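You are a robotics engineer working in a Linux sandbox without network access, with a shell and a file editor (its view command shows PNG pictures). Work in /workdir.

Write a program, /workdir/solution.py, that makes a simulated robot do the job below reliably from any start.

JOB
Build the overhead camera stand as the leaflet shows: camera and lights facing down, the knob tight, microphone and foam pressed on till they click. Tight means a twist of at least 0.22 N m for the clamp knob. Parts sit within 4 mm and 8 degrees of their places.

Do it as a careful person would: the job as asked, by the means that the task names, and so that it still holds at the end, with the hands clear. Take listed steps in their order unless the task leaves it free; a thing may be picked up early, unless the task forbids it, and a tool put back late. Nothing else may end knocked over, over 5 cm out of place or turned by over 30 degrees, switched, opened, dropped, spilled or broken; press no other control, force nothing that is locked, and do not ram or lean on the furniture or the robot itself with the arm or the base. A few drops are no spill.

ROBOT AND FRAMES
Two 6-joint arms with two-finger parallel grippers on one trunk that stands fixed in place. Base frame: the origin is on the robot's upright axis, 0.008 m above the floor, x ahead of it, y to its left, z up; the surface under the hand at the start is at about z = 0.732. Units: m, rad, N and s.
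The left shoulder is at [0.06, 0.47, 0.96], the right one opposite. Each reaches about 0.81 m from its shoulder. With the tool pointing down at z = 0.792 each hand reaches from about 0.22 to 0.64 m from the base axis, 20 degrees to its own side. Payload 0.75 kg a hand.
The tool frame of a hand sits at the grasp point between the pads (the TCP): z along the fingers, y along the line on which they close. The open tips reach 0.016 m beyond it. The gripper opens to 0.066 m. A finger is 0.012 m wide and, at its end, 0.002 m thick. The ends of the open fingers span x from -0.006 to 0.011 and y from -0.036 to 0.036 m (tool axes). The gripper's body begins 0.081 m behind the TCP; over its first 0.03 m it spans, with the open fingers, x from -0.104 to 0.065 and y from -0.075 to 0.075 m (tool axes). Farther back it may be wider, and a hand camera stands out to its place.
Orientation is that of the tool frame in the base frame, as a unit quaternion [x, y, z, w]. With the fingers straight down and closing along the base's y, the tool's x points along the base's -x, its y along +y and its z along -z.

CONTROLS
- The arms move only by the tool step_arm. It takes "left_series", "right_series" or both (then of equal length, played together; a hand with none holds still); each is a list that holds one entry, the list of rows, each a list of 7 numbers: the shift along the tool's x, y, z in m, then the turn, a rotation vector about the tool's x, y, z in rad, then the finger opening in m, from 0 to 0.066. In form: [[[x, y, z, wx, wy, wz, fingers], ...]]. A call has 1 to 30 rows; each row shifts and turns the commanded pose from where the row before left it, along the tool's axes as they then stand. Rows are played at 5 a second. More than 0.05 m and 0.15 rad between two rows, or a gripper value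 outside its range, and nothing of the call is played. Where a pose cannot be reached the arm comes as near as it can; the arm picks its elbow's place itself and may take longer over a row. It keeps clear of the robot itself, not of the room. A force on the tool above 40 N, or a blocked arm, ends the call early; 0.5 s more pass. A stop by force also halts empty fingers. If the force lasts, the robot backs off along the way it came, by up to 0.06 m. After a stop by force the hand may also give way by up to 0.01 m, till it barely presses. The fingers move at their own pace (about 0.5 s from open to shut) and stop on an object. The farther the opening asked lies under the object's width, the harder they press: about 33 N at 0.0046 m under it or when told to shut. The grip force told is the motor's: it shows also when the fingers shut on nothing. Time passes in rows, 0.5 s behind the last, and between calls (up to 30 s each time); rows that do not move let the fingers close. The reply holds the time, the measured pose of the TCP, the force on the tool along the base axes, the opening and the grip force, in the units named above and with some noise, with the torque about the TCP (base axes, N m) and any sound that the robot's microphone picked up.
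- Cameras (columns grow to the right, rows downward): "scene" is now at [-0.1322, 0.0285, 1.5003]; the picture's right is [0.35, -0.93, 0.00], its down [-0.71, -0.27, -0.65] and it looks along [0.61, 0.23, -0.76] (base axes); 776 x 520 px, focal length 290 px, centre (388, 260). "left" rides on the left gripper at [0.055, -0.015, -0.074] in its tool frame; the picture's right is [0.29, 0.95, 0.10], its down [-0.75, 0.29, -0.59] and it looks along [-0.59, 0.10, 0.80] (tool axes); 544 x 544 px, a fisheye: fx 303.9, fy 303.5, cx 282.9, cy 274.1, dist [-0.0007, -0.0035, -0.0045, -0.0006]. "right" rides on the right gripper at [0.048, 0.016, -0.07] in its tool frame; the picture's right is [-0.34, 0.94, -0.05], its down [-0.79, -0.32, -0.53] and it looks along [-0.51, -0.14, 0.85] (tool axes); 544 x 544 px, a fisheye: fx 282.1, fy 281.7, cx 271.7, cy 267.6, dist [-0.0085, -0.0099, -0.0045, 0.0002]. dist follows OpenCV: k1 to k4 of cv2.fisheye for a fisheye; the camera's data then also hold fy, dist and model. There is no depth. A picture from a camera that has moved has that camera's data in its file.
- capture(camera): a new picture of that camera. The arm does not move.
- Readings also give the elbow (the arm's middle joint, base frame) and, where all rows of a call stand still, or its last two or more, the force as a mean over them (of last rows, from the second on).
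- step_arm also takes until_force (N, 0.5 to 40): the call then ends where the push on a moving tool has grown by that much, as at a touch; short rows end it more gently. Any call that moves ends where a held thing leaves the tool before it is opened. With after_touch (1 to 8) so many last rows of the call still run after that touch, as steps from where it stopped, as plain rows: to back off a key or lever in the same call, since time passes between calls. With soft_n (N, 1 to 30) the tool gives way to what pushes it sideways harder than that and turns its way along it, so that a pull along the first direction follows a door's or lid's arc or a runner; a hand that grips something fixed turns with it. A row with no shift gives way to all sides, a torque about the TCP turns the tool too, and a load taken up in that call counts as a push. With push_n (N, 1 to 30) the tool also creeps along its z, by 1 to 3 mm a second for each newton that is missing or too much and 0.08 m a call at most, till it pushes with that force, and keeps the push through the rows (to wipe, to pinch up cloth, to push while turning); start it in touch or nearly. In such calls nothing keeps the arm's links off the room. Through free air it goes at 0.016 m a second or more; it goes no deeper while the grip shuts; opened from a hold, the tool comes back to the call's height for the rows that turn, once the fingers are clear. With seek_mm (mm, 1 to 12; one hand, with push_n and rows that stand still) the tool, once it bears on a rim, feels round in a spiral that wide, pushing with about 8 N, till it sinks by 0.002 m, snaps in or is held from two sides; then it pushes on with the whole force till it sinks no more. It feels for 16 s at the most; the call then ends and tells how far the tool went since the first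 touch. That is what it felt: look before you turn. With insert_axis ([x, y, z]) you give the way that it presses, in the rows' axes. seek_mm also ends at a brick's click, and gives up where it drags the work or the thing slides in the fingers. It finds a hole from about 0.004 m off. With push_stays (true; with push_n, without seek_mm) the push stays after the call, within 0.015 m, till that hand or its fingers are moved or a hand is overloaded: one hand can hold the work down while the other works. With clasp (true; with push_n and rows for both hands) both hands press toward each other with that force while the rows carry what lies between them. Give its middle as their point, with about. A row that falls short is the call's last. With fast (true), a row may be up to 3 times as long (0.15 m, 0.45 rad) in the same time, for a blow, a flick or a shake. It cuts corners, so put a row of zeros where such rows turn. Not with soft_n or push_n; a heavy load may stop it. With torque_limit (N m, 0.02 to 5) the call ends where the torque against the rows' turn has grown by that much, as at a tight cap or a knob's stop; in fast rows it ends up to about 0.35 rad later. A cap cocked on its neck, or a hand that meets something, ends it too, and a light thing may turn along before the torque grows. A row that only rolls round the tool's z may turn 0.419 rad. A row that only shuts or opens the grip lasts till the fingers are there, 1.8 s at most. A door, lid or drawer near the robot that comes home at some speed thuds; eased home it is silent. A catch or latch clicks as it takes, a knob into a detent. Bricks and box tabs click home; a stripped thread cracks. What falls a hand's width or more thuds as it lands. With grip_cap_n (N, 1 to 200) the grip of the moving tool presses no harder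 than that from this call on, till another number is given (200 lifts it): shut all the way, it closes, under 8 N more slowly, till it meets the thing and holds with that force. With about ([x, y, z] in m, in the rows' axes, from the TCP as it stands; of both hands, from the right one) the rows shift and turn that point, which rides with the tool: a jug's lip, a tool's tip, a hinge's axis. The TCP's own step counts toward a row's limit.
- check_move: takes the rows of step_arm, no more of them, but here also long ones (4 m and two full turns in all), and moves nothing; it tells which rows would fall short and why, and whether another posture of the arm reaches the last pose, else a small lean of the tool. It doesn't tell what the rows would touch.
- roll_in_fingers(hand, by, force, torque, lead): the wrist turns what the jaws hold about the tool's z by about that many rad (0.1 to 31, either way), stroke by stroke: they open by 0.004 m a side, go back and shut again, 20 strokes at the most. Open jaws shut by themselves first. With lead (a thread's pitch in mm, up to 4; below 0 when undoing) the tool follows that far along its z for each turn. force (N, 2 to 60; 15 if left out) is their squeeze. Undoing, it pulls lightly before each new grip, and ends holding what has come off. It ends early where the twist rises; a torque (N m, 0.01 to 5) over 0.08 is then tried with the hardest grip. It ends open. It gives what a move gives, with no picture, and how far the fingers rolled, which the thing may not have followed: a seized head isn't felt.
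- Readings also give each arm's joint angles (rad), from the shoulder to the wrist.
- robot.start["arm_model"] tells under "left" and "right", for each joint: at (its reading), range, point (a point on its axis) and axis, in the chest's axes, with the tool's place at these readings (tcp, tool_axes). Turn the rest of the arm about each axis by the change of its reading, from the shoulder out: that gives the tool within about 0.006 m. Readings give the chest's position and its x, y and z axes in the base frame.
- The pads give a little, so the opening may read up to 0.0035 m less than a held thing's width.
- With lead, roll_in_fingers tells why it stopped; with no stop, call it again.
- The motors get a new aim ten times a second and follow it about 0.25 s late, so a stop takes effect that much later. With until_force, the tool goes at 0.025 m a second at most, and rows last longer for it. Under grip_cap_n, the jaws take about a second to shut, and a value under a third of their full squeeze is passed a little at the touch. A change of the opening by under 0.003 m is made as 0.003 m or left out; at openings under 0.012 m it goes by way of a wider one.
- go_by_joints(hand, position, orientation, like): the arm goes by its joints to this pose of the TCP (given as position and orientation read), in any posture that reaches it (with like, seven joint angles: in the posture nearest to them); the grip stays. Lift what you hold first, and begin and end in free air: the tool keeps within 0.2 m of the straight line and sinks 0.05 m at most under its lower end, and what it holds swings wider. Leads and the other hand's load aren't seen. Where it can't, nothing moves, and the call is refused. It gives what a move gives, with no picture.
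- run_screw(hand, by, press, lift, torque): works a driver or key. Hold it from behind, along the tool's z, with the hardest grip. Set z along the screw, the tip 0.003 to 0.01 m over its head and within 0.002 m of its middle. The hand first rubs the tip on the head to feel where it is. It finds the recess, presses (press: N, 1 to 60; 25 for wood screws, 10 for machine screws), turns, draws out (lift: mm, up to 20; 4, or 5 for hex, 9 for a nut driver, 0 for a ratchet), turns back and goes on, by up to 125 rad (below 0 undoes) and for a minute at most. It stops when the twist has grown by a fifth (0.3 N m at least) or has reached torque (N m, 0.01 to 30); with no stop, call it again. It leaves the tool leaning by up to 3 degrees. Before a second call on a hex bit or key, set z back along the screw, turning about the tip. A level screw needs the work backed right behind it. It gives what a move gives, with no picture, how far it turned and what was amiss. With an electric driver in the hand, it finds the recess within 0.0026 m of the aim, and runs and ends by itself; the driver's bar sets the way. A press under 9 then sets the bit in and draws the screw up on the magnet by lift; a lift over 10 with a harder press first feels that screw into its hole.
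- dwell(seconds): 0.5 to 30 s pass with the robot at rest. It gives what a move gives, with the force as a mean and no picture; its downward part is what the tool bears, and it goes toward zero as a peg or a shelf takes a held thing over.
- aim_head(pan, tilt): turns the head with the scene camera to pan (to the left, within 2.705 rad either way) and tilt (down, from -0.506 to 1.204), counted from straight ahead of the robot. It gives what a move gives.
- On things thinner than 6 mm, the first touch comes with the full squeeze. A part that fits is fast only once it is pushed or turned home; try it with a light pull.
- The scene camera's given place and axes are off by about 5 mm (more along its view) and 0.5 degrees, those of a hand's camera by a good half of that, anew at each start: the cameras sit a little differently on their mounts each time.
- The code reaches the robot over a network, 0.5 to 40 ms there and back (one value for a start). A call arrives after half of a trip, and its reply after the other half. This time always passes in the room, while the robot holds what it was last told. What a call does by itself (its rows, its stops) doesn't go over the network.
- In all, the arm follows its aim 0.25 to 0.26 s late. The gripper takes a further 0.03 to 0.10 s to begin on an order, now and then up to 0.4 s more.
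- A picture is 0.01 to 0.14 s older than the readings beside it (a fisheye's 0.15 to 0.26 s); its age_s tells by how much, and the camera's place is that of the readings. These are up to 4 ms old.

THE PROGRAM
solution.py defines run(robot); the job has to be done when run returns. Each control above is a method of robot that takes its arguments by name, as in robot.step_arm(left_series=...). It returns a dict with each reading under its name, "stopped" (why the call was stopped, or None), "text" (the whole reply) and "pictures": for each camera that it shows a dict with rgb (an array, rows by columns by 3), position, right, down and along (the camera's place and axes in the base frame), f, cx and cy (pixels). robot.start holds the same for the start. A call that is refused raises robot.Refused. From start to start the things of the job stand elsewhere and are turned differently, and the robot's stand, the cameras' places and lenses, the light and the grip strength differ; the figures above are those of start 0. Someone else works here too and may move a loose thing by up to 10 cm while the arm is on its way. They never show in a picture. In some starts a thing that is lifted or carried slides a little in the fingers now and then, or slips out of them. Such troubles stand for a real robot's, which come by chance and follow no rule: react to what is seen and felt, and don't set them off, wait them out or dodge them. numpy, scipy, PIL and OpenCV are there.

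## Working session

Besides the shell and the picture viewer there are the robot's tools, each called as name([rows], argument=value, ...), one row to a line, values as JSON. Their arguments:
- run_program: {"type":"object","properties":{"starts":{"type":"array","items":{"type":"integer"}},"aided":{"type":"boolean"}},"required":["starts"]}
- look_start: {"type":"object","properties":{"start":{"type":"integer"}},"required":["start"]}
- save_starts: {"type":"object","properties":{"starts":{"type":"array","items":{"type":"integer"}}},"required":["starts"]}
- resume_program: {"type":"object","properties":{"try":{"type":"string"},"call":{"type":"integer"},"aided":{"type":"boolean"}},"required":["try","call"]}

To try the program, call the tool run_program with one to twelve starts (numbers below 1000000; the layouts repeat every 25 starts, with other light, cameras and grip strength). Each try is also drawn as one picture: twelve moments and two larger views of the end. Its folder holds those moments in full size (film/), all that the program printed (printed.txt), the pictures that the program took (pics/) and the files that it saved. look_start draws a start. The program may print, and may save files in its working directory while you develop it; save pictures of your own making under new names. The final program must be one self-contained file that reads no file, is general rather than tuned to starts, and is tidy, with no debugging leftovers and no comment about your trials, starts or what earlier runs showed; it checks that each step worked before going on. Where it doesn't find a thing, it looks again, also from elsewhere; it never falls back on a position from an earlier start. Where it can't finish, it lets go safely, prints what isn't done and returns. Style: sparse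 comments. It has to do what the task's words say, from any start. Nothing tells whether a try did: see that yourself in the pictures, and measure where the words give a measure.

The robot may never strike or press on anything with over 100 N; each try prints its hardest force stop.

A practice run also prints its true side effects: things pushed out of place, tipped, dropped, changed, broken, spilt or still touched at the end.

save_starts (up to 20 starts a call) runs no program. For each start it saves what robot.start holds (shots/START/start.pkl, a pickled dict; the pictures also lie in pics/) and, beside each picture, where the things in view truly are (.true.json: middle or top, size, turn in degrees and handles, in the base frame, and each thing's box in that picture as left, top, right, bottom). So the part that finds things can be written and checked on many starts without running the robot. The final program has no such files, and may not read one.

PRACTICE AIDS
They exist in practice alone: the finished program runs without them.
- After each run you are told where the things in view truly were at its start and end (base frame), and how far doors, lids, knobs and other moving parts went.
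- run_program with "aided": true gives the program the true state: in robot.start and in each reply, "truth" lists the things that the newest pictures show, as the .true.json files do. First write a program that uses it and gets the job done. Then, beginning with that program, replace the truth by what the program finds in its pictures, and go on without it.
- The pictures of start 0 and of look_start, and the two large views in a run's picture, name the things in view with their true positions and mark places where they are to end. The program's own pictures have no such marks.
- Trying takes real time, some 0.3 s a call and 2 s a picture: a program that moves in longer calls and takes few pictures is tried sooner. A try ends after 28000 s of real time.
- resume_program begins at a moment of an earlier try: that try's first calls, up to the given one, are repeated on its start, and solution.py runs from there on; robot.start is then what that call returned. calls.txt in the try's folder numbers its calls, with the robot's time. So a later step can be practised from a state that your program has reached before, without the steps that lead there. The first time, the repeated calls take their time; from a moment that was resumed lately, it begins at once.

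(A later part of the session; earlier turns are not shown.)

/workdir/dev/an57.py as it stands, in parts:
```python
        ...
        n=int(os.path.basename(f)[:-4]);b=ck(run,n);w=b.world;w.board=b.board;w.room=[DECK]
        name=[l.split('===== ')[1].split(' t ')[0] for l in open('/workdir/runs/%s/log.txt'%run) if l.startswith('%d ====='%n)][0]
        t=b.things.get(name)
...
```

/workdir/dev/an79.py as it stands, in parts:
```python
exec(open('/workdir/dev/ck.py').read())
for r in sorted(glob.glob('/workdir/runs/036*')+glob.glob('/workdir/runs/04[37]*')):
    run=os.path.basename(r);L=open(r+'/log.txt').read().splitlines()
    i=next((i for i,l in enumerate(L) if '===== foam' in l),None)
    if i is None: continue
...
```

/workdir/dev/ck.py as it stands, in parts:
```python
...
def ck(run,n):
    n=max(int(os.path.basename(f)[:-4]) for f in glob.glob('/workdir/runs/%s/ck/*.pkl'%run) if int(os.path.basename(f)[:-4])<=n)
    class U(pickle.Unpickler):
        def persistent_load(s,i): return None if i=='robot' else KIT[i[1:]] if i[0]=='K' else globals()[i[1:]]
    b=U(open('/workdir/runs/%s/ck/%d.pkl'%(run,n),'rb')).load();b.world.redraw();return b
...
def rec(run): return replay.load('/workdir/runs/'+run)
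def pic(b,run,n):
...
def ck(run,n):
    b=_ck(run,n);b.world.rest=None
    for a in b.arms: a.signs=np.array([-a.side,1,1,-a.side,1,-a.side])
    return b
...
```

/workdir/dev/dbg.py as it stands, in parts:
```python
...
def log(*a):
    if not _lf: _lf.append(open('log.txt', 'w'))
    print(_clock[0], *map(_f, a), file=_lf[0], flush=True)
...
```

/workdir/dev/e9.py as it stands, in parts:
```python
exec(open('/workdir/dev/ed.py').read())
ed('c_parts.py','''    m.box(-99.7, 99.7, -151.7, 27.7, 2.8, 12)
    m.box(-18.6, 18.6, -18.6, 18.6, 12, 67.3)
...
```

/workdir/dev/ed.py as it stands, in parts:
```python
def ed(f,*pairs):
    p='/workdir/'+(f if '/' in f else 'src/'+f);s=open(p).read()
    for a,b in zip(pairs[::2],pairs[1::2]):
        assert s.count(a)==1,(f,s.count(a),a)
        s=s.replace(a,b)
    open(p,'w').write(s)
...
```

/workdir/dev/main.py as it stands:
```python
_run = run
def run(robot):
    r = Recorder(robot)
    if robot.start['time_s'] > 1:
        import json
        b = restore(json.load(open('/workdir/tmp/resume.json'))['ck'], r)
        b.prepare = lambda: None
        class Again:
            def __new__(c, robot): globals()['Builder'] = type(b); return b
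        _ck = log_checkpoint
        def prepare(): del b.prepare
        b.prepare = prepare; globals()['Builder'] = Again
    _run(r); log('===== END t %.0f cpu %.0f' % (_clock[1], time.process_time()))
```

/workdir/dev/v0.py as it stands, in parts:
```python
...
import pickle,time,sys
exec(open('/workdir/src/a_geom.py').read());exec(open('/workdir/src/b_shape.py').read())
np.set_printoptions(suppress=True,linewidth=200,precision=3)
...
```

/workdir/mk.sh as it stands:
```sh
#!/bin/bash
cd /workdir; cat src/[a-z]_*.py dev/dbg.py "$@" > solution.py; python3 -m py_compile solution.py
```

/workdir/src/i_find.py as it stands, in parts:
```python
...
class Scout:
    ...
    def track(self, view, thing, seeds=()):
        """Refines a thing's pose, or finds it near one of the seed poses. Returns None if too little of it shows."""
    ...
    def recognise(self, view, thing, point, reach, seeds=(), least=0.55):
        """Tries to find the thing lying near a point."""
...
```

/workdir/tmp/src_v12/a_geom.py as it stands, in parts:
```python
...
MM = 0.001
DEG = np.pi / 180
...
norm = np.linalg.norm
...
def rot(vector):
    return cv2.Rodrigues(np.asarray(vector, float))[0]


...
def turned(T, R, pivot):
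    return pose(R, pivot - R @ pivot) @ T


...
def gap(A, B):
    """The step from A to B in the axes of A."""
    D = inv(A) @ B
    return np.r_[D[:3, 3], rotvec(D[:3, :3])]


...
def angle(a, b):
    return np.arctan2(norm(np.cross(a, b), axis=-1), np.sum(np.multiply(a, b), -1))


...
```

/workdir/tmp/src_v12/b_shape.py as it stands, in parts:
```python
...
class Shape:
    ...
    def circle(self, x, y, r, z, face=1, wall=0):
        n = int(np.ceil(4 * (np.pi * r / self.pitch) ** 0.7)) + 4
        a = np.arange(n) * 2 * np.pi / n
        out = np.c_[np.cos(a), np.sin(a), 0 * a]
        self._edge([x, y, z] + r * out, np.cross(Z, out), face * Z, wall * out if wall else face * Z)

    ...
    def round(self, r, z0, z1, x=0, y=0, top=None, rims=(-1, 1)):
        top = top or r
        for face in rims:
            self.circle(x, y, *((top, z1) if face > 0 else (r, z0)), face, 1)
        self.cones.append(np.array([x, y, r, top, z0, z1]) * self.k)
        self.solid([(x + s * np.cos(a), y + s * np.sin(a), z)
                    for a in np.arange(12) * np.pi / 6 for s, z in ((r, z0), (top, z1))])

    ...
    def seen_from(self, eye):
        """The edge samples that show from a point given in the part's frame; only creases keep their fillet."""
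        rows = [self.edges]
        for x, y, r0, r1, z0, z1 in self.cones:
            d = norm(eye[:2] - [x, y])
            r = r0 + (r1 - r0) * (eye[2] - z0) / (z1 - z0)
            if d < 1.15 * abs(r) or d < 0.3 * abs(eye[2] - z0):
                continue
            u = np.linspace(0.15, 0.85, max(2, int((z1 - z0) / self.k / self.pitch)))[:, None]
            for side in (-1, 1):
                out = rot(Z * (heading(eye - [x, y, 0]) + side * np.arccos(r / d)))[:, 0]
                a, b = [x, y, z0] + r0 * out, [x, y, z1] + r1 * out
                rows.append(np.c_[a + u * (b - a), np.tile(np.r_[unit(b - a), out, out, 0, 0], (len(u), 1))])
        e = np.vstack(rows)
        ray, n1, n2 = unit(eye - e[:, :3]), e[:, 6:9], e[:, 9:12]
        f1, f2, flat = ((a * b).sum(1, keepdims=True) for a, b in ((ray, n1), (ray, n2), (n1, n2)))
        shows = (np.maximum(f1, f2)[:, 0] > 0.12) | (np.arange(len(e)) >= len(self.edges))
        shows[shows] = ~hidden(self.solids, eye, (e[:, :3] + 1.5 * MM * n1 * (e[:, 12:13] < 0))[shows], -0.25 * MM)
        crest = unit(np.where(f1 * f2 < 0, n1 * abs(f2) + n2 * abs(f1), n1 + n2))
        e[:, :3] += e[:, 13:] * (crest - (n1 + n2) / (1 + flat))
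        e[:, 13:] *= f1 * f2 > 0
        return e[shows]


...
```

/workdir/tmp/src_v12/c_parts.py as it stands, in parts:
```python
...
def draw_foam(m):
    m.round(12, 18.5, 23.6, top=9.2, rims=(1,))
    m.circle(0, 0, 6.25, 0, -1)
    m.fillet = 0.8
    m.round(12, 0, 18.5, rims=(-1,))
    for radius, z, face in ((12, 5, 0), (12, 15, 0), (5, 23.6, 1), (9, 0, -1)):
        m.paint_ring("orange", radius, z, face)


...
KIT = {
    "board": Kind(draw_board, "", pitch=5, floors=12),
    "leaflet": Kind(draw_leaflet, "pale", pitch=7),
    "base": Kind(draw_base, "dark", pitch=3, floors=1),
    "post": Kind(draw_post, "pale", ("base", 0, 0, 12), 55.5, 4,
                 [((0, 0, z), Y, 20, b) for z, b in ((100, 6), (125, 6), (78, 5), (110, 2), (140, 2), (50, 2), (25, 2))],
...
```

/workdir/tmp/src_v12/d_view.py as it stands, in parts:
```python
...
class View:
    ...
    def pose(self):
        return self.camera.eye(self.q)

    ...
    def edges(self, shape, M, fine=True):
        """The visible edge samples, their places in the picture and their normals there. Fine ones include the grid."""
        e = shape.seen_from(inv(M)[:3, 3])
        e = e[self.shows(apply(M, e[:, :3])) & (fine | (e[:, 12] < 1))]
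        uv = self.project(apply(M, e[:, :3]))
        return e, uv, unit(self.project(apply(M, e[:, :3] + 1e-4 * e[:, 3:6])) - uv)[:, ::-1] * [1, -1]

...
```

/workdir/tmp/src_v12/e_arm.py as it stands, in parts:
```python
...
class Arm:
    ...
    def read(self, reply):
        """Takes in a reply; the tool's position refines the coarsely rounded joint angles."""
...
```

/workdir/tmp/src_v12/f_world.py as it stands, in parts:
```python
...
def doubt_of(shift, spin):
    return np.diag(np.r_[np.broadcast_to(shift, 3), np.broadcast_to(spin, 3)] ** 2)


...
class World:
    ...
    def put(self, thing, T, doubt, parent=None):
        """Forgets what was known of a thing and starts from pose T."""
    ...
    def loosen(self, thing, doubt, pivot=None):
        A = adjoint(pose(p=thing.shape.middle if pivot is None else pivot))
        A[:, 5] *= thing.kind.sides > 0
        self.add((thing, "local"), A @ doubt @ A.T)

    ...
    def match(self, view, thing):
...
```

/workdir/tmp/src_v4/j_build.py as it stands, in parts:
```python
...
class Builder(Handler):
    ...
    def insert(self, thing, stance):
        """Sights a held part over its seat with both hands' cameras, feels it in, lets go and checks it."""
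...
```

```bash
cd /workdir; python3 - <<'E'
import sys; sys.path.insert(0,'dev')
from ed import *
ed('c_parts.py', """    m.round(12, 0, 18.5, rims=(-1,))
""", """    m.round(12, 0, 18.5, rims=(-1,))
    m.fillet = 5.1
    m.circle(0, 0, 12, 23.6, wall=1)
""")
ed('b_shape.py', """(np.arange(len(e)) >= len(self.edges))
""", """(np.arange(len(e)) >= len(self.edges))
        shows &= (e[:, 13] < 4 * MM) | (f1 * f2 < 0)[:, 0]      # a wide curve shows only as an outline
""")
E
cat dev/data.py | head -20; cat > dev/an80.py <<'E'
exec(open('/workdir/dev/ck.py').read())
new=draw_foam
def old(m):
    new(m); m.edges=m.edges[m.edges[:,13]<4*MM]
for run,n in (('047_start162',1182),('047_start193',1178),('036_start137',1124),('043_start167',1383),('036_start135',1197),('047_start153',1475),('047_start154',1300),('047_start163',1345),('047_start169',1494)):
    L=open('/workdir/runs/%s/log.txt'%run).read().splitlines();i=next(i for i,l in enumerate(L) if '===== foam' in l);n0=int(L[i].split()[0])
    views=sorted({int(l.split()[0]) for l in L[i:] if ' see ' in l and ' foam ' in l and int(l.split()[0])<n-5})[:4];out=[]
    for draw in (old,new):
        KIT['foam'].draw=draw;b=ck(run,n0);t=b.things['foam'];o=[]
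        v=pic(b,run,views[0]);b.recognise(v,t,t.middle,0.025,[t.pose],0.47);o.append('%.2f'%t.score)
        for k in views[1:]:
            v=pic(b,run,k);b.world.loosen(t,doubt_of(1.5*MM,0.015));o.append('%.2f'%b.world.match(v,t).score);b.track(v,t)
        o.append('tilt %.1f'%(angle(t.pose[:3,2],Z)/DEG))
        c=next(l for l in L[i:] if ' closed ' in l);arm=b.arms[c.split()[1]=='r'];arm.read(rec(run)[int(c.split()[0])][2])
        b.world.put(t,t.pose,doubt_of(1.5*MM,0.03),arm);l0=t.local.copy();v=pic(b,run,n);m=b.world.match(v,t)
        b.track(v,t,[turned(t.pose,rot(a*arm.pose[:3,1]),arm.pinch) for a in np.r_[0,np.linspace(-1.6,1.6,16)]])
        o.append('hand %.2f n%d moved %.1f mm %.1f deg'%(m.score,m.count,norm(gap(l0,t.local)[:3])/MM,angle(l0[:3,2],t.local[:3,2])/DEG));out.append(' '.join(o))
    print(run[-3:],' || '.join(out),flush=True)
E
python3 dev/an80.py
```

```text
exec(open('/workdir/dev/lib.py').read())
NAMES={'stand base':'base','post':'post','lamp yoke':'yoke','spacer block':'spacer','boom':'boom','washer':'washer','counterweight':'weight','camera':'camera','puck light':'first light','spare battery':'battery','clamp knob':'knob','microphone':'microphone','foam windshield':'foam'}
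STARTS=[1,7,10,11,14,22,23,24,30,34]
def raw(st): return pickle.load(open('/workdir/runs/016_start%d/views.pkl'%st,'rb'))
def mont(ims,size,name='/workdir/tmp/a.png',tags=None,W=1500):
    ims=[cv2.resize(np.ascontiguousarray(i),size,interpolation=cv2.INTER_AREA) for i in ims];c=min(len(ims),W//size[0])
    for i,t in zip(ims,tags or []): cv2.putText(i,str(t),(3,13),0,.42,(255,255,0),1,cv2.LINE_AA)
    while len(ims)%c: ims.append(ims[0]*0)
    cv2.imwrite(name,np.vstack([np.hstack(ims[i:i+c]) for i in range(0,len(ims),c)])[...,::-1])
class FakeRobot:
    def __init__(s,st): s.start=pickle.load(open('/workdir/runs/016_start%d/rec.pkl'%st,'rb'))[2]
def setup(st):
    d=raw(st);r=FakeRobot(st);arms={n:Arm(r,n,k) for n,k in(('left',1),('right',-1))}
    T={n:Thing(n,KIT[n]) for n in KIT};w=World(r,list(arms.values()),list(T.values()));w.scale=d['scale'];w.redraw()
    for n,a in arms.items(): a.__dict__.update(d['arms'][n]);a.q=a.home
    w.P[:49,:49]=d['P'][:49,:49];w.put(T['base'],d['base'],doubt_of(.001,.003));w.table_height=d['base'][2,3]-.008
    V=[]
    for v in d['views']:
        a=arms[v['arm']];a.q=v['q'];a.width=v['width'];x=View(v['picture'],a);x.tag={'puck':'first light','puck2':'second light'}.get(v['tag'],v['tag']);x.rgb=v['picture']['rgb'];V.append(x);a.q=a.home
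    tr={}
162 0.69 0.86 0.75 0.54 tilt 0.4 hand 0.43 n36 moved 7.1 mm 16.7 deg || 0.72 0.81 0.76 0.68 tilt 0.7 hand 0.77 n60 moved 0.7 mm 0.6 deg
193 0.75 0.84 0.50 0.46 tilt 0.2 hand 0.55 n36 moved 0.0 mm 0.0 deg || 0.66 0.80 0.65 0.66 tilt 0.7 hand 0.67 n64 moved 0.0 mm 0.0 deg
137 0.71 0.86 0.75 0.57 tilt 0.3 hand 0.49 n36 moved 8.0 mm 18.9 deg || 0.71 0.83 0.77 0.71 tilt 0.7 hand 0.77 n58 moved 1.4 mm 0.3 deg
167 0.76 0.82 0.61 0.49 tilt 0.2 hand 0.62 n36 moved 3.2 mm 0.8 deg || 0.73 0.80 0.69 0.63 tilt 0.5 hand 0.74 n58 moved 1.2 mm 0.6 deg
135 0.64 0.81 0.55 0.46 tilt 0.5 hand 0.58 n43 moved 2.1 mm 1.3 deg || 0.62 0.77 0.71 0.64 tilt 0.3 hand 0.64 n64 moved 1.1 mm 1.0 deg
153 0.67 0.82 0.48 0.58 tilt 0.6 hand 0.79 n36 moved 1.2 mm 0.4 deg || 0.68 0.80 0.67 0.70 tilt 0.7 hand 0.75 n64 moved 0.8 mm 1.0 deg
154 0.77 0.83 0.29 0.67 tilt 0.6 hand 0.79 n61 moved 1.2 mm 0.7 deg || 0.67 0.81 0.58 0.65 tilt 0.6 hand 0.61 n85 moved 1.8 mm 0.6 deg
163 0.78 0.90 0.68 0.60 tilt 0.8 hand 0.68 n36 moved 1.4 mm 0.6 deg || 0.79 0.84 0.80 0.74 tilt 0.7 hand 0.72 n64 moved 1.5 mm 1.6 deg
169 0.69 0.81 0.48 0.44 tilt 0.5 hand 0.66 n36 moved 0.4 mm 0.1 deg || 0.66 0.78 0.68 0.65 tilt 0.7 hand 0.67 n62 moved 0.7 mm 1.5 deg
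```

```bash
cd /workdir && ./mk.sh dev/main.py && rm -rf tmp/src_v12 && cp -r src tmp/src_v12 && python3 dev/final.py
```

```text
2421 lines; longest 128 ; over 120: 26
```

run_program(starts=[218,176,197,187,173,174,175,177,181,183,190,196])

```text
start 218: the program ran to its end; ended at 2058 s after 1281 calls; force stops 0; side effects: none; picture: runs/058_start218/film.png
truly, at the start (base frame, m): stand base middle [0.442, 0.152, 0.775], turned -86.0 degrees; post middle [0.578, 0.149, 0.752], turned -79.0 degrees; lamp yoke middle [0.564, 0.509, 0.753], turned -71.0 degrees; spacer block middle [0.31, -0.052, 0.741], turned -92.0 degrees; boom middle [0.472, -0.015, 0.765], turned 86.0 degrees; washer middle [0.432, 0.38, 0.751], turned -82.0 degrees; counterweight middle [0.415, 0.3, 0.751], turned -67.0 degrees; camera middle [0.489, -0.105, 0.756], turned -131.0 degrees; puck light middle [0.417, 0.502, 0.756], turned -162.0 degrees; puck light middle [0.316, 0.373, 0.756], turned 8.0 degrees; spare battery middle [0.628, -0.078, 0.751], turned 34.0 degrees; clamp knob middle [0.336, 0.519, 0.752], turned -113.0 degrees; microphone middle [0.656, -0.266, 0.743], turned -167.0 degrees; foam windshield middle [0.377, -0.132, 0.754], turned -143.0 degrees; camera stand board middle [0.483, 0.161, 0.743], turned -85.0 degrees
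truly, at the end (base frame, m): stand base middle [0.442, 0.152, 0.775], turned -86.0 degrees; post middle [0.501, 0.155, 0.861], turned 4.0 degrees; lamp yoke middle [0.461, 0.152, 0.909], turned -86.0 degrees; spacer block middle [0.5, 0.155, 0.926], turned 3.0 degrees; boom middle [0.474, 0.153, 0.948], turned -87.0 degrees; counterweight middle [0.554, 0.158, 0.95], turned 26.0 degrees; camera middle [0.404, 0.149, 0.948], turned -86.0 degrees; puck light middle [0.423, 0.228, 0.91], turned -144.0 degrees; puck light middle [0.433, 0.074, 0.909], turned 146.0 degrees; spare battery middle [0.506, 0.096, 0.764], turned 95.0 degrees; clamp knob middle [0.5, 0.155, 0.967], turned -118.0 degrees; microphone middle [0.454, 0.152, 0.959], turned -91.0 degrees; foam windshield middle [0.454, 0.152, 0.979], turned -153.0 degrees
The stand is built.

start 176: the program ran to its end; ended at 3451 s after 2181 calls; force stops 0; side effects: none; picture: runs/058_start176/film.png
truly, at the start (base frame, m): stand base middle [0.455, 0.027, 0.789], turned 146.0 degrees; post middle [0.625, 0.028, 0.766], turned -36.0 degrees; lamp yoke middle [0.645, 0.285, 0.774], turned 71.0 degrees; spacer block middle [0.603, 0.391, 0.764], turned -67.0 degrees; boom middle [0.494, -0.14, 0.779], turned -89.0 degrees; washer middle [0.55, 0.261, 0.765], turned 79.0 degrees; counterweight middle [0.39, 0.239, 0.758], turned 79.0 degrees; camera middle [0.342, -0.145, 0.763], turned -68.0 degrees; puck light middle [0.528, 0.197, 0.77], turned 54.0 degrees; puck light middle [0.489, 0.257, 0.77], turned 109.0 degrees; spare battery middle [0.356, -0.26, 0.764], turned -50.0 degrees; clamp knob middle [0.369, 0.18, 0.759], turned -30.0 degrees; microphone middle [0.628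, -0.346, 0.765], turned 105.0 degrees; foam windshield middle [0.552, -0.414, 0.761], turned 165.0 degrees; camera stand board middle [0.554, 0.035, 0.757], turned -98.0 degrees
truly, at the end (base frame, m): stand base middle [0.459, 0.022, 0.789], turned 141.0 degrees; post middle [0.42, -0.023, 0.873], turned -129.0 degrees; lamp yoke middle [0.444, 0.007, 0.92], turned 140.0 degrees; spacer block middle [0.418, -0.023, 0.936], turned -129.0 degrees; boom middle [0.434, -0.003, 0.958], turned 141.0 degrees; washer middle [0.417, -0.023, 0.965], turned -67.0 degrees; counterweight middle [0.385, -0.064, 0.958], turned 152.0 degrees; camera middle [0.477, 0.051, 0.96], turned 141.0 degrees; puck light middle [0.522, -0.017, 0.923], turned -39.0 degrees; puck light middle [0.204, -0.036, 0.064], turned -81.0 degrees; spare battery middle [0.376, 0.014, 0.776], turned 141.0 degrees; clamp knob middle [0.417, -0.023, 0.976], turned 10.0 degrees; microphone middle [0.627, -0.346, 0.765], turned -176.0 degrees; foam windshield middle [0.552, -0.414, 0.761], turned 165.0 degrees
Stopped: the first light isn't mounted: it can't be found.
Not done: first light, microphone, foam.

start 197: the program ran to its end; ended at 2121 s after 1302 calls; force stops 0; side effects: none; picture: runs/058_start197/film.png
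truly, at the start (base frame, m): stand base middle [0.456, 0.103, 0.791], turned -1.0 degrees; post middle [0.585, 0.06, 0.767], turned -56.0 degrees; lamp yoke middle [0.606, 0.414, 0.774], turned 101.0 degrees; spacer block middle [0.343, 0.257, 0.761], turned -10.0 degrees; boom middle [0.488, -0.099, 0.78], turned -92.0 degrees; washer middle [0.48, 0.302, 0.766], turned 78.0 degrees; counterweight middle [0.491, 0.431, 0.766], turned 22.0 degrees; camera middle [0.324, -0.16, 0.767], turned 13.0 degrees; puck light middle [0.346, 0.329, 0.767], turned 93.0 degrees; puck light middle [0.334, 0.389, 0.763], turned -22.0 degrees; spare battery middle [0.434, -0.279, 0.766], turned -124.0 degrees; clamp knob middle [0.436, 0.347, 0.767], turned 115.0 degrees; microphone middle [0.615, -0.297, 0.766], turned -175.0 degrees; foam windshield middle [0.636, -0.138, 0.77], turned -91.0 degrees; camera stand board middle [0.506, 0.07, 0.758], turned -92.0 degrees
truly, at the end (base frame, m): stand base middle [0.457, 0.103, 0.791], turned -1.0 degrees; post middle [0.458, 0.162, 0.877], turned -91.0 degrees; lamp yoke middle [0.457, 0.121, 0.925], turned -2.0 degrees; spacer block middle [0.459, 0.162, 0.943], turned 88.0 degrees; boom middle [0.458, 0.135, 0.965], turned -2.0 degrees; washer middle [0.459, 0.162, 0.972], turned -96.0 degrees; counterweight middle [0.46, 0.215, 0.966], turned -173.0 degrees; camera middle [0.456, 0.065, 0.964], turned -2.0 degrees; puck light middle [0.533, 0.087, 0.925], turned -178.0 degrees; puck light middle [0.379, 0.091, 0.926], turned 143.0 degrees; spare battery middle [0.519, 0.161, 0.78], turned -1.0 degrees; clamp knob middle [0.458, 0.161, 0.983], turned 20.0 degrees; microphone middle [0.457, 0.115, 0.976], turned -95.0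 degrees; foam windshield middle [0.457, 0.115, 0.995], turned -109.0 degrees
The stand is built.

start 187: the program ran to its end; ended at 2912 s after 1751 calls; force stops 0; side effects: stand lamp0 on the floor; stand lamp1 on the floor; picture: runs/058_start187/film.png
truly, at the start (base frame, m): stand base middle [0.38, 0.112, 0.778], turned -94.0 degrees; post middle [0.526, 0.078, 0.755], turned -54.0 degrees; lamp yoke middle [0.499, 0.38, 0.763], turned 77.0 degrees; spacer block middle [0.406, 0.254, 0.752], turned 73.0 degrees; boom middle [0.332, -0.238, 0.767], turned -8.0 degrees; washer middle [0.389, 0.326, 0.754], turned -106.0 degrees; counterweight middle [0.324, 0.327, 0.754], turned -37.0 degrees; camera middle [0.559, -0.12, 0.76], turned 71.0 degrees; puck light middle [0.253, 0.44, 0.755], turned -141.0 degrees; puck light middle [0.351, 0.457, 0.759], turned 137.0 degrees; spare battery middle [0.425, -0.073, 0.754], turned 103.0 degrees; clamp knob middle [0.366, 0.392, 0.755], turned 63.0 degrees; microphone middle [0.501, -0.125, 0.754], turned -123.0 degrees; foam windshield middle [0.457, -0.348, 0.75], turned -148.0 degrees; camera stand board middle [0.423, 0.101, 0.746], turned -89.0 degrees; camera stand leaflet middle [0.747, -0.056, 0.862], turned -102.0 degrees
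truly, at the end (base frame, m): stand base middle [0.38, 0.112, 0.778], turned -94.0 degrees; post middle [0.439, 0.108, 0.865], turned -4.0 degrees; lamp yoke middle [0.399, 0.111, 0.912], turned -93.0 degrees; spacer block middle [0.439, 0.108, 0.93], turned 86.0 degrees; boom middle [0.413, 0.11, 0.952], turned -94.0 degrees; washer middle [0.439, 0.108, 0.959], turned 110.0 degrees; counterweight middle [0.491, 0.105, 0.954], turned 158.0 degrees; camera middle [0.342, 0.114, 0.952], turned -95.0 degrees; puck light middle [-0.109, 0.352, 0.017], turned 111.0 degrees; spare battery middle [0.436, 0.049, 0.767], turned 86.0 degrees; clamp knob middle [0.439, 0.108, 0.97], turned -107.0 degrees; microphone middle [0.392, 0.111, 0.963], turned -82.0 degrees; foam windshield middle [0.392, 0.111, 0.982], turned 180.0 degrees
Stopped: the first light isn't mounted: it can't be found.
Not done: first light, second light.

start 173: the program ran to its end; ended at 2453 s after 1588 calls; force stops 0; side effects: none; picture: runs/058_start173/film.png
truly, at the start (base frame, m): stand base middle [0.392, 0.011, 0.773], turned -94.0 degrees; post middle [0.512, -0.024, 0.75], turned -63.0 degrees; lamp yoke middle [0.55, 0.246, 0.757], turned -96.0 degrees; spacer block middle [0.453, 0.16, 0.747], turned -99.0 degrees; boom middle [0.347, -0.217, 0.759], turned -71.0 degrees; washer middle [0.432, 0.222, 0.748], turned -102.0 degrees; counterweight middle [0.298, 0.277, 0.745], turned -2.0 degrees; camera middle [0.443, -0.388, 0.754], turned 134.0 degrees; puck light middle [0.425, 0.382, 0.753], turned -48.0 degrees; puck light middle [0.327, 0.189, 0.753], turned 41.0 degrees; spare battery middle [0.522, -0.321, 0.749], turned -1.0 degrees; clamp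 knob middle [0.619, 0.049, 0.744], turned -162.0 degrees; microphone middle [0.579, -0.123, 0.748], turned -94.0 degrees; foam windshield middle [0.618, -0.18, 0.744], turned -8.0 degrees; camera stand board middle [0.439, -0.009, 0.74], turned -96.0 degrees
truly, at the end (base frame, m): stand base middle [0.392, 0.011, 0.773], turned -94.0 degrees; post middle [0.453, 0.007, 0.861], turned -4.0 degrees; lamp yoke middle [0.411, 0.01, 0.91], turned -94.0 degrees; spacer block middle [0.452, 0.007, 0.928], turned -95.0 degrees; boom middle [0.425, 0.009, 0.95], turned -95.0 degrees; washer middle [0.452, 0.006, 0.958], turned 78.0 degrees; counterweight middle [0.506, 0.001, 0.952], turned 154.0 degrees; camera middle [0.353, 0.016, 0.95], turned -95.0 degrees; puck light middle [0.372, -0.066, 0.91], turned 173.0 degrees; puck light middle [0.384, 0.091, 0.911], turned 67.0 degrees; spare battery middle [0.45, -0.054, 0.763], turned 86.0 degrees; clamp knob middle [0.452, 0.007, 0.969], turned -156.0 degrees; microphone middle [0.405, 0.011, 0.961], turned -74.0 degrees; foam windshield middle [0.618, -0.18, 0.744], turned -8.0 degrees
Stopped: the foam isn't mounted: no grasp brings it to its place.
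Not done: foam.

start 174: the program ran to its end; ended at 1858 s after 1174 calls; force stops 0; side effects: none; picture: runs/058_start174/film.png
truly, at the start (base frame, m): stand base middle [0.405, -0.081, 0.784], turned 78.0 degrees; post middle [0.551, -0.133, 0.76], turned 37.0 degrees; lamp yoke middle [0.58, 0.146, 0.768], turned -97.0 degrees; spacer block middle [0.445, -0.237, 0.757], turned 0.0 degrees; boom middle [0.562, -0.421, 0.766], turned 6.0 degrees; washer middle [0.46, 0.125, 0.759], turned 85.0 degrees; counterweight middle [0.416, 0.266, 0.759], turned 0.0 degrees; camera middle [0.308, -0.408, 0.767], turned -79.0 degrees; puck light middle [0.47, 0.272, 0.764], turned 165.0 degrees; puck light middle [0.679, 0.301, 0.757], turned 21.0 degrees; spare battery middle [0.456, -0.323, 0.759], turned 17.0 degrees; clamp knob middle [0.386, 0.188, 0.76], turned -118.0 degrees; microphone middle [0.384, -0.403, 0.759], turned 129.0 degrees; foam windshield middle [0.562, -0.3, 0.763], turned -139.0 degrees; camera stand board middle [0.467, -0.103, 0.751], turned -97.0 degrees; camera stand leaflet middle [0.802, -0.143, 0.881], turned -104.0 degrees
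truly, at the end (base frame, m): stand base middle [0.404, -0.082, 0.784], turned 78.0 degrees; post middle [0.346, -0.069, 0.87], turned 168.0 degrees; lamp yoke middle [0.386, -0.077, 0.917], turned 78.0 degrees; spacer block middle [0.347, -0.069, 0.935], turned -101.0 degrees; boom middle [0.373, -0.074, 0.957], turned 78.0 degrees; washer middle [0.347, -0.069, 0.965], turned 140.0 degrees; counterweight middle [0.295, -0.059, 0.959], turned 160.0 degrees; camera middle [0.441, -0.089, 0.957], turned 78.0 degrees; puck light middle [0.433, -0.008, 0.918], turned 3.0 degrees; puck light middle [0.402, -0.159, 0.918], turned -41.0 degrees; spare battery middle [0.358, -0.01, 0.772], turned -102.0 degrees; clamp knob middle [0.347, -0.069, 0.976], turned -63.0 degrees; microphone middle [0.392, -0.079, 0.968], turned -116.0 degrees; foam windshield middle [0.393, -0.079, 0.988], turned -32.0 degrees
The stand is built.

start 175: the program ran to its end; ended at 3502 s after 2148 calls; force stops 0; side effects: stand lamp1 is still touched; picture: runs/058_start175/film.png
truly, at the start (base frame, m): stand base middle [0.346, 0.091, 0.772], turned -92.0 degrees; post middle [0.531, 0.059, 0.75], turned -45.0 degrees; lamp yoke middle [0.506, 0.281, 0.756], turned -124.0 degrees; spacer block middle [0.634, 0.102, 0.739], turned -54.0 degrees; boom middle [0.399, -0.083, 0.762], turned -93.0 degrees; washer middle [0.42, 0.318, 0.748], turned -105.0 degrees; counterweight middle [0.424, 0.431, 0.749], turned -122.0 degrees; camera middle [0.561, -0.136, 0.754], turned -13.0 degrees; puck light middle [0.333, 0.382, 0.753], turned -172.0 degrees; puck light middle [0.319, 0.441, 0.753], turned 180.0 degrees; spare battery middle [0.446, -0.198, 0.749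], turned -25.0 degrees; clamp knob middle [0.28, 0.228, 0.742], turned 5.0 degrees; microphone middle [0.306, -0.243, 0.749], turned 2.0 degrees; foam windshield middle [0.567, -0.221, 0.752], turned 4.0 degrees; camera stand board middle [0.445, 0.084, 0.74], turned -92.0 degrees
truly, at the end (base frame, m): stand base middle [0.346, 0.091, 0.772], turned -92.0 degrees; post middle [0.405, 0.089, 0.86], turned -2.0 degrees; lamp yoke middle [0.363, 0.091, 0.908], turned -93.0 degrees; spacer block middle [0.403, 0.089, 0.926], turned -93.0 degrees; boom middle [0.377, 0.091, 0.948], turned -93.0 degrees; washer middle [0.403, 0.088, 0.956], turned 6.0 degrees; counterweight middle [0.456, 0.085, 0.951], turned 65.0 degrees; camera middle [0.305, 0.095, 0.947], turned -93.0 degrees; puck light middle [0.334, 0.17, 0.908], turned 77.0 degrees; puck light middle [0.077, -0.121, 0.852], turned 57.0 degrees; spare battery middle [0.405, 0.028, 0.761], turned 87.0 degrees; clamp knob middle [0.402, 0.089, 0.967], turned 20.0 degrees; microphone middle [0.306, -0.244, 0.749], turned -84.0 degrees; foam windshield middle [0.567, -0.221, 0.752], turned 4.0 degrees
Stopped: the first light isn't mounted: it can't be found.
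Not done: first light, microphone, foam.

start 177: the program ran to its end; ended at 2209 s after 1475 calls; force stops 0; side effects: none; picture: runs/058_start177/film.png
truly, at the start (base frame, m): stand base middle [0.43, 0.05, 0.79], turned -96.0 degrees; post middle [0.574, 0.066, 0.767], turned 59.0 degrees; lamp yoke middle [0.552, 0.285, 0.772], turned 120.0 degrees; spacer block middle [0.375, 0.3, 0.764], turned 179.0 degrees; boom middle [0.372, -0.092, 0.78], turned -80.0 degrees; washer middle [0.416, 0.297, 0.765], turned 124.0 degrees; counterweight middle [0.367, 0.229, 0.766], turned 82.0 degrees; camera middle [0.6, -0.163, 0.771], turned -173.0 degrees; puck light middle [0.347, 0.379, 0.771], turned 118.0 degrees; puck light middle [0.287, 0.064, 0.763], turned -178.0 degrees; spare battery middle [0.341, -0.223, 0.766], turned 83.0 degrees; clamp knob middle [0.309, 0.427, 0.767], turned 147.0 degrees; microphone middle [0.425, -0.292, 0.766], turned -87.0 degrees; foam windshield middle [0.51, -0.129, 0.769], turned -72.0 degrees; camera stand board middle [0.469, 0.076, 0.758], turned -86.0 degrees
truly, at the end (base frame, m): stand base middle [0.43, 0.051, 0.79], turned -96.0 degrees; post middle [0.489, 0.045, 0.876], turned -6.0 degrees; lamp yoke middle [0.449, 0.05, 0.923], turned -97.0 degrees; spacer block middle [0.488, 0.045, 0.941], turned -8.0 degrees; boom middle [0.462, 0.049, 0.963], turned -98.0 degrees; washer middle [0.488, 0.045, 0.97], turned -63.0 degrees; counterweight middle [0.541, 0.038, 0.965], turned 177.0 degrees; camera middle [0.393, 0.06, 0.963], turned -98.0 degrees; puck light middle [0.427, 0.13, 0.924], turned 170.0 degrees; puck light middle [0.407, -0.022, 0.924], turned -143.0 degrees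; spare battery middle [0.483, -0.015, 0.779], turned 84.0 degrees; clamp knob middle [0.488, 0.045, 0.981], turned -94.0 degrees; microphone middle [0.442, 0.052, 0.974], turned -99.0 degrees; foam windshield middle [0.442, 0.052, 0.993], turned -112.0 degrees
The stand is built.

start 181: the program ran to its end; ended at 2593 s after 1677 calls; force stops 0; side effects: none; picture: runs/058_start181/film.png
truly, at the start (base frame, m): stand base middle [0.503, 0.039, 0.785], turned -86.0 degrees; post middle [0.647, 0.061, 0.762], turned -65.0 degrees; lamp yoke middle [0.612, 0.367, 0.768], turned 117.0 degrees; spacer block middle [0.466, 0.193, 0.76], turned 120.0 degrees; boom middle [0.483, -0.141, 0.773], turned -80.0 degrees; washer middle [0.507, 0.266, 0.761], turned -114.0 degrees; counterweight middle [0.368, 0.171, 0.754], turned -80.0 degrees; camera middle [0.507, -0.291, 0.767], turned -176.0 degrees; puck light middle [0.424, 0.409, 0.766], turned 18.0 degrees; puck light middle [0.41, 0.361, 0.766], turned -111.0 degrees; spare battery middle [0.695, -0.128, 0.761], turned 61.0 degrees; clamp knob middle [0.602, 0.161, 0.762], turned -30.0 degrees; microphone middle [0.558, -0.347, 0.754], turned -45.0 degrees; foam windshield middle [0.627, -0.17, 0.765], turned -139.0 degrees; camera stand board middle [0.544, 0.048, 0.753], turned -89.0 degrees
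truly, at the end (base frame, m): stand base middle [0.503, 0.039, 0.785], turned -86.0 degrees; post middle [0.561, 0.044, 0.869], turned 4.0 degrees; lamp yoke middle [0.521, 0.042, 0.915], turned -87.0 degrees; spacer block middle [0.56, 0.044, 0.933], turned 93.0 degrees; boom middle [0.535, 0.043, 0.954], turned -87.0 degrees; washer middle [0.56, 0.043, 0.961], turned -19.0 degrees; counterweight middle [0.612, 0.046, 0.956], turned -5.0 degrees; camera middle [0.467, 0.04, 0.954], turned -87.0 degrees; puck light middle [0.486, 0.114, 0.916], turned -114.0 degrees; puck light middle [0.494, -0.036, 0.916], turned 116.0 degrees; spare battery middle [0.566, -0.015, 0.774], turned -86.0 degrees; clamp knob middle [0.56, 0.044, 0.972], turned 45.0 degrees; microphone middle [0.515, 0.042, 0.965], turned -20.0 degrees; foam windshield middle [0.515, 0.042, 0.984], turned -152.0 degrees
The stand is built.

start 183: the program ran to its end; ended at 2426 s after 1482 calls; force stops 0; side effects: none; picture: runs/058_start183/film.png
truly, at the start (base frame, m): stand base middle [0.426, 0.14, 0.772], turned -88.0 degrees; post middle [0.591, 0.125, 0.748], turned -52.0 degrees; lamp yoke middle [0.561, 0.33, 0.755], turned 168.0 degrees; spacer block middle [0.303, 0.08, 0.737], turned -154.0 degrees; boom middle [0.466, -0.058, 0.761], turned -88.0 degrees; washer middle [0.439, 0.354, 0.747], turned -94.0 degrees; counterweight middle [0.305, 0.32, 0.744], turned -71.0 degrees; camera middle [0.501, -0.21, 0.753], turned 180.0 degrees; puck light middle [0.345, 0.386, 0.752], turned 130.0 degrees; puck light middle [0.282, 0.463, 0.75], turned -92.0 degrees; spare battery middle [0.555, -0.256, 0.747], turned 57.0 degrees; clamp knob middle [0.423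, 0.484, 0.748], turned -72.0 degrees; microphone middle [0.402, -0.106, 0.747], turned 13.0 degrees; foam windshield middle [0.34, -0.212, 0.751], turned -44.0 degrees; camera stand board middle [0.483, 0.121, 0.739], turned -88.0 degrees
truly, at the end (base frame, m): stand base middle [0.426, 0.14, 0.772], turned -88.0 degrees; post middle [0.487, 0.143, 0.861], turned 2.0 degrees; lamp yoke middle [0.445, 0.141, 0.909], turned -88.0 degrees; spacer block middle [0.486, 0.142, 0.927], turned -88.0 degrees; boom middle [0.459, 0.142, 0.95], turned -88.0 degrees; washer middle [0.486, 0.142, 0.958], turned 124.0 degrees; counterweight middle [0.541, 0.145, 0.952], turned 122.0 degrees; camera middle [0.387, 0.14, 0.95], turned -88.0 degrees; puck light middle [0.415, 0.06, 0.91], turned -123.0 degrees; puck light middle [0.409, 0.218, 0.91], turned 25.0 degrees; spare battery middle [0.489, 0.08, 0.761], turned 92.0 degrees; clamp knob middle [0.486, 0.143, 0.969], turned 80.0 degrees; microphone middle [0.439, 0.141, 0.961], turned -97.0 degrees; foam windshield middle [0.438, 0.141, 0.981], turned -57.0 degrees
The stand is built.

start 190: the program ran to its end; ended at 1996 s after 1314 calls; force stops 0; side effects: none; picture: runs/058_start190/film.png
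truly, at the start (base frame, m): stand base middle [0.394, 0.08, 0.792], turned -97.0 degrees; post middle [0.523, 0.101, 0.768], turned -77.0 degrees; lamp yoke middle [0.47, 0.379, 0.776], turned -58.0 degrees; spacer block middle [0.58, 0.137, 0.765], turned 174.0 degrees; boom middle [0.511, -0.276, 0.774], turned -175.0 degrees; washer middle [0.395, 0.322, 0.766], turned 97.0 degrees; counterweight middle [0.335, 0.251, 0.767], turned -7.0 degrees; camera middle [0.57, -0.122, 0.772], turned 10.0 degrees; puck light middle [0.298, 0.321, 0.772], turned -134.0 degrees; puck light middle [0.301, 0.434, 0.772], turned -124.0 degrees; spare battery middle [0.303, -0.184, 0.767], turned -80.0 degrees; clamp knob middle [0.599, 0.412, 0.76], turned 143.0 degrees; microphone middle [0.478, -0.125, 0.767], turned 59.0 degrees; foam windshield middle [0.359, -0.221, 0.77], turned -150.0 degrees; camera stand board middle [0.434, 0.092, 0.758], turned -88.0 degrees; camera stand leaflet middle [0.719, -0.01, 0.881], turned -90.0 degrees
truly, at the end (base frame, m): stand base middle [0.394, 0.08, 0.792], turned -97.0 degrees; post middle [0.454, 0.073, 0.88], turned -7.0 degrees; lamp yoke middle [0.413, 0.078, 0.929], turned -97.0 degrees; spacer block middle [0.454, 0.073, 0.947], turned 173.0 degrees; boom middle [0.427, 0.077, 0.97], turned -97.0 degrees; washer middle [0.453, 0.073, 0.978], turned -53.0 degrees; counterweight middle [0.507, 0.067, 0.972], turned 105.0 degrees; camera middle [0.356, 0.085, 0.97], turned -97.0 degrees; puck light middle [0.37, 0.003, 0.93], turned -65.0 degrees; puck light middle [0.39, 0.161, 0.93], turned -26.0 degrees; spare battery middle [0.448, 0.012, 0.78], turned 83.0 degrees; clamp knob middle [0.453, 0.073, 0.989], turned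 -75.0 degrees; microphone middle [0.406, 0.079, 0.981], turned -91.0 degrees; foam windshield middle [0.406, 0.079, 1.001], turned 172.0 degrees
The stand is built.

start 196: the program ran to its end; ended at 2050 s after 1322 calls; force stops 0; side effects: none; picture: runs/058_start196/film.png
truly, at the start (base frame, m): stand base middle [0.384, 0.086, 0.779], turned -89.0 degrees; post middle [0.532, 0.063, 0.756], turned -43.0 degrees; lamp yoke middle [0.566, 0.39, 0.757], turned -146.0 degrees; spacer block middle [0.574, 0.182, 0.753], turned -55.0 degrees; boom middle [0.446, -0.091, 0.768], turned -86.0 degrees; washer middle [0.4, 0.295, 0.754], turned -90.0 degrees; counterweight middle [0.275, 0.127, 0.751], turned -114.0 degrees; camera middle [0.593, -0.099, 0.76], turned 151.0 degrees; puck light middle [0.365, 0.462, 0.756], turned -21.0 degrees; puck light middle [0.309, 0.238, 0.759], turned -145.0 degrees; spare battery middle [0.313, -0.174, 0.755], turned 19.0 degrees; clamp knob middle [0.301, 0.457, 0.748], turned -146.0 degrees; microphone middle [0.557, -0.281, 0.755], turned -178.0 degrees; foam windshield middle [0.625, 0.041, 0.75], turned -98.0 degrees; camera stand board middle [0.451, 0.07, 0.746], turned -86.0 degrees; camera stand leaflet middle [0.785, 0.059, 0.868], turned -85.0 degrees
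truly, at the end (base frame, m): stand base middle [0.385, 0.087, 0.779], turned -88.0 degrees; post middle [0.444, 0.089, 0.865], turned 2.0 degrees; lamp yoke middle [0.404, 0.087, 0.912], turned -88.0 degrees; spacer block middle [0.444, 0.088, 0.929], turned -88.0 degrees; boom middle [0.418, 0.087, 0.951], turned -89.0 degrees; washer middle [0.444, 0.088, 0.958], turned 131.0 degrees; counterweight middle [0.497, 0.089, 0.953], turned -40.0 degrees; camera middle [0.347, 0.086, 0.951], turned -88.0 degrees; puck light middle [0.373, 0.009, 0.912], turned 178.0 degrees; puck light middle [0.369, 0.163, 0.913], turned -129.0 degrees; spare battery middle [0.448, 0.03, 0.768], turned -88.0 degrees; clamp knob middle [0.443, 0.088, 0.969], turned 24.0 degrees; microphone middle [0.397, 0.087, 0.962], turned -98.0 degrees; foam windshield middle [0.397, 0.087, 0.981], turned -70.0 degrees
The stand is built.
```

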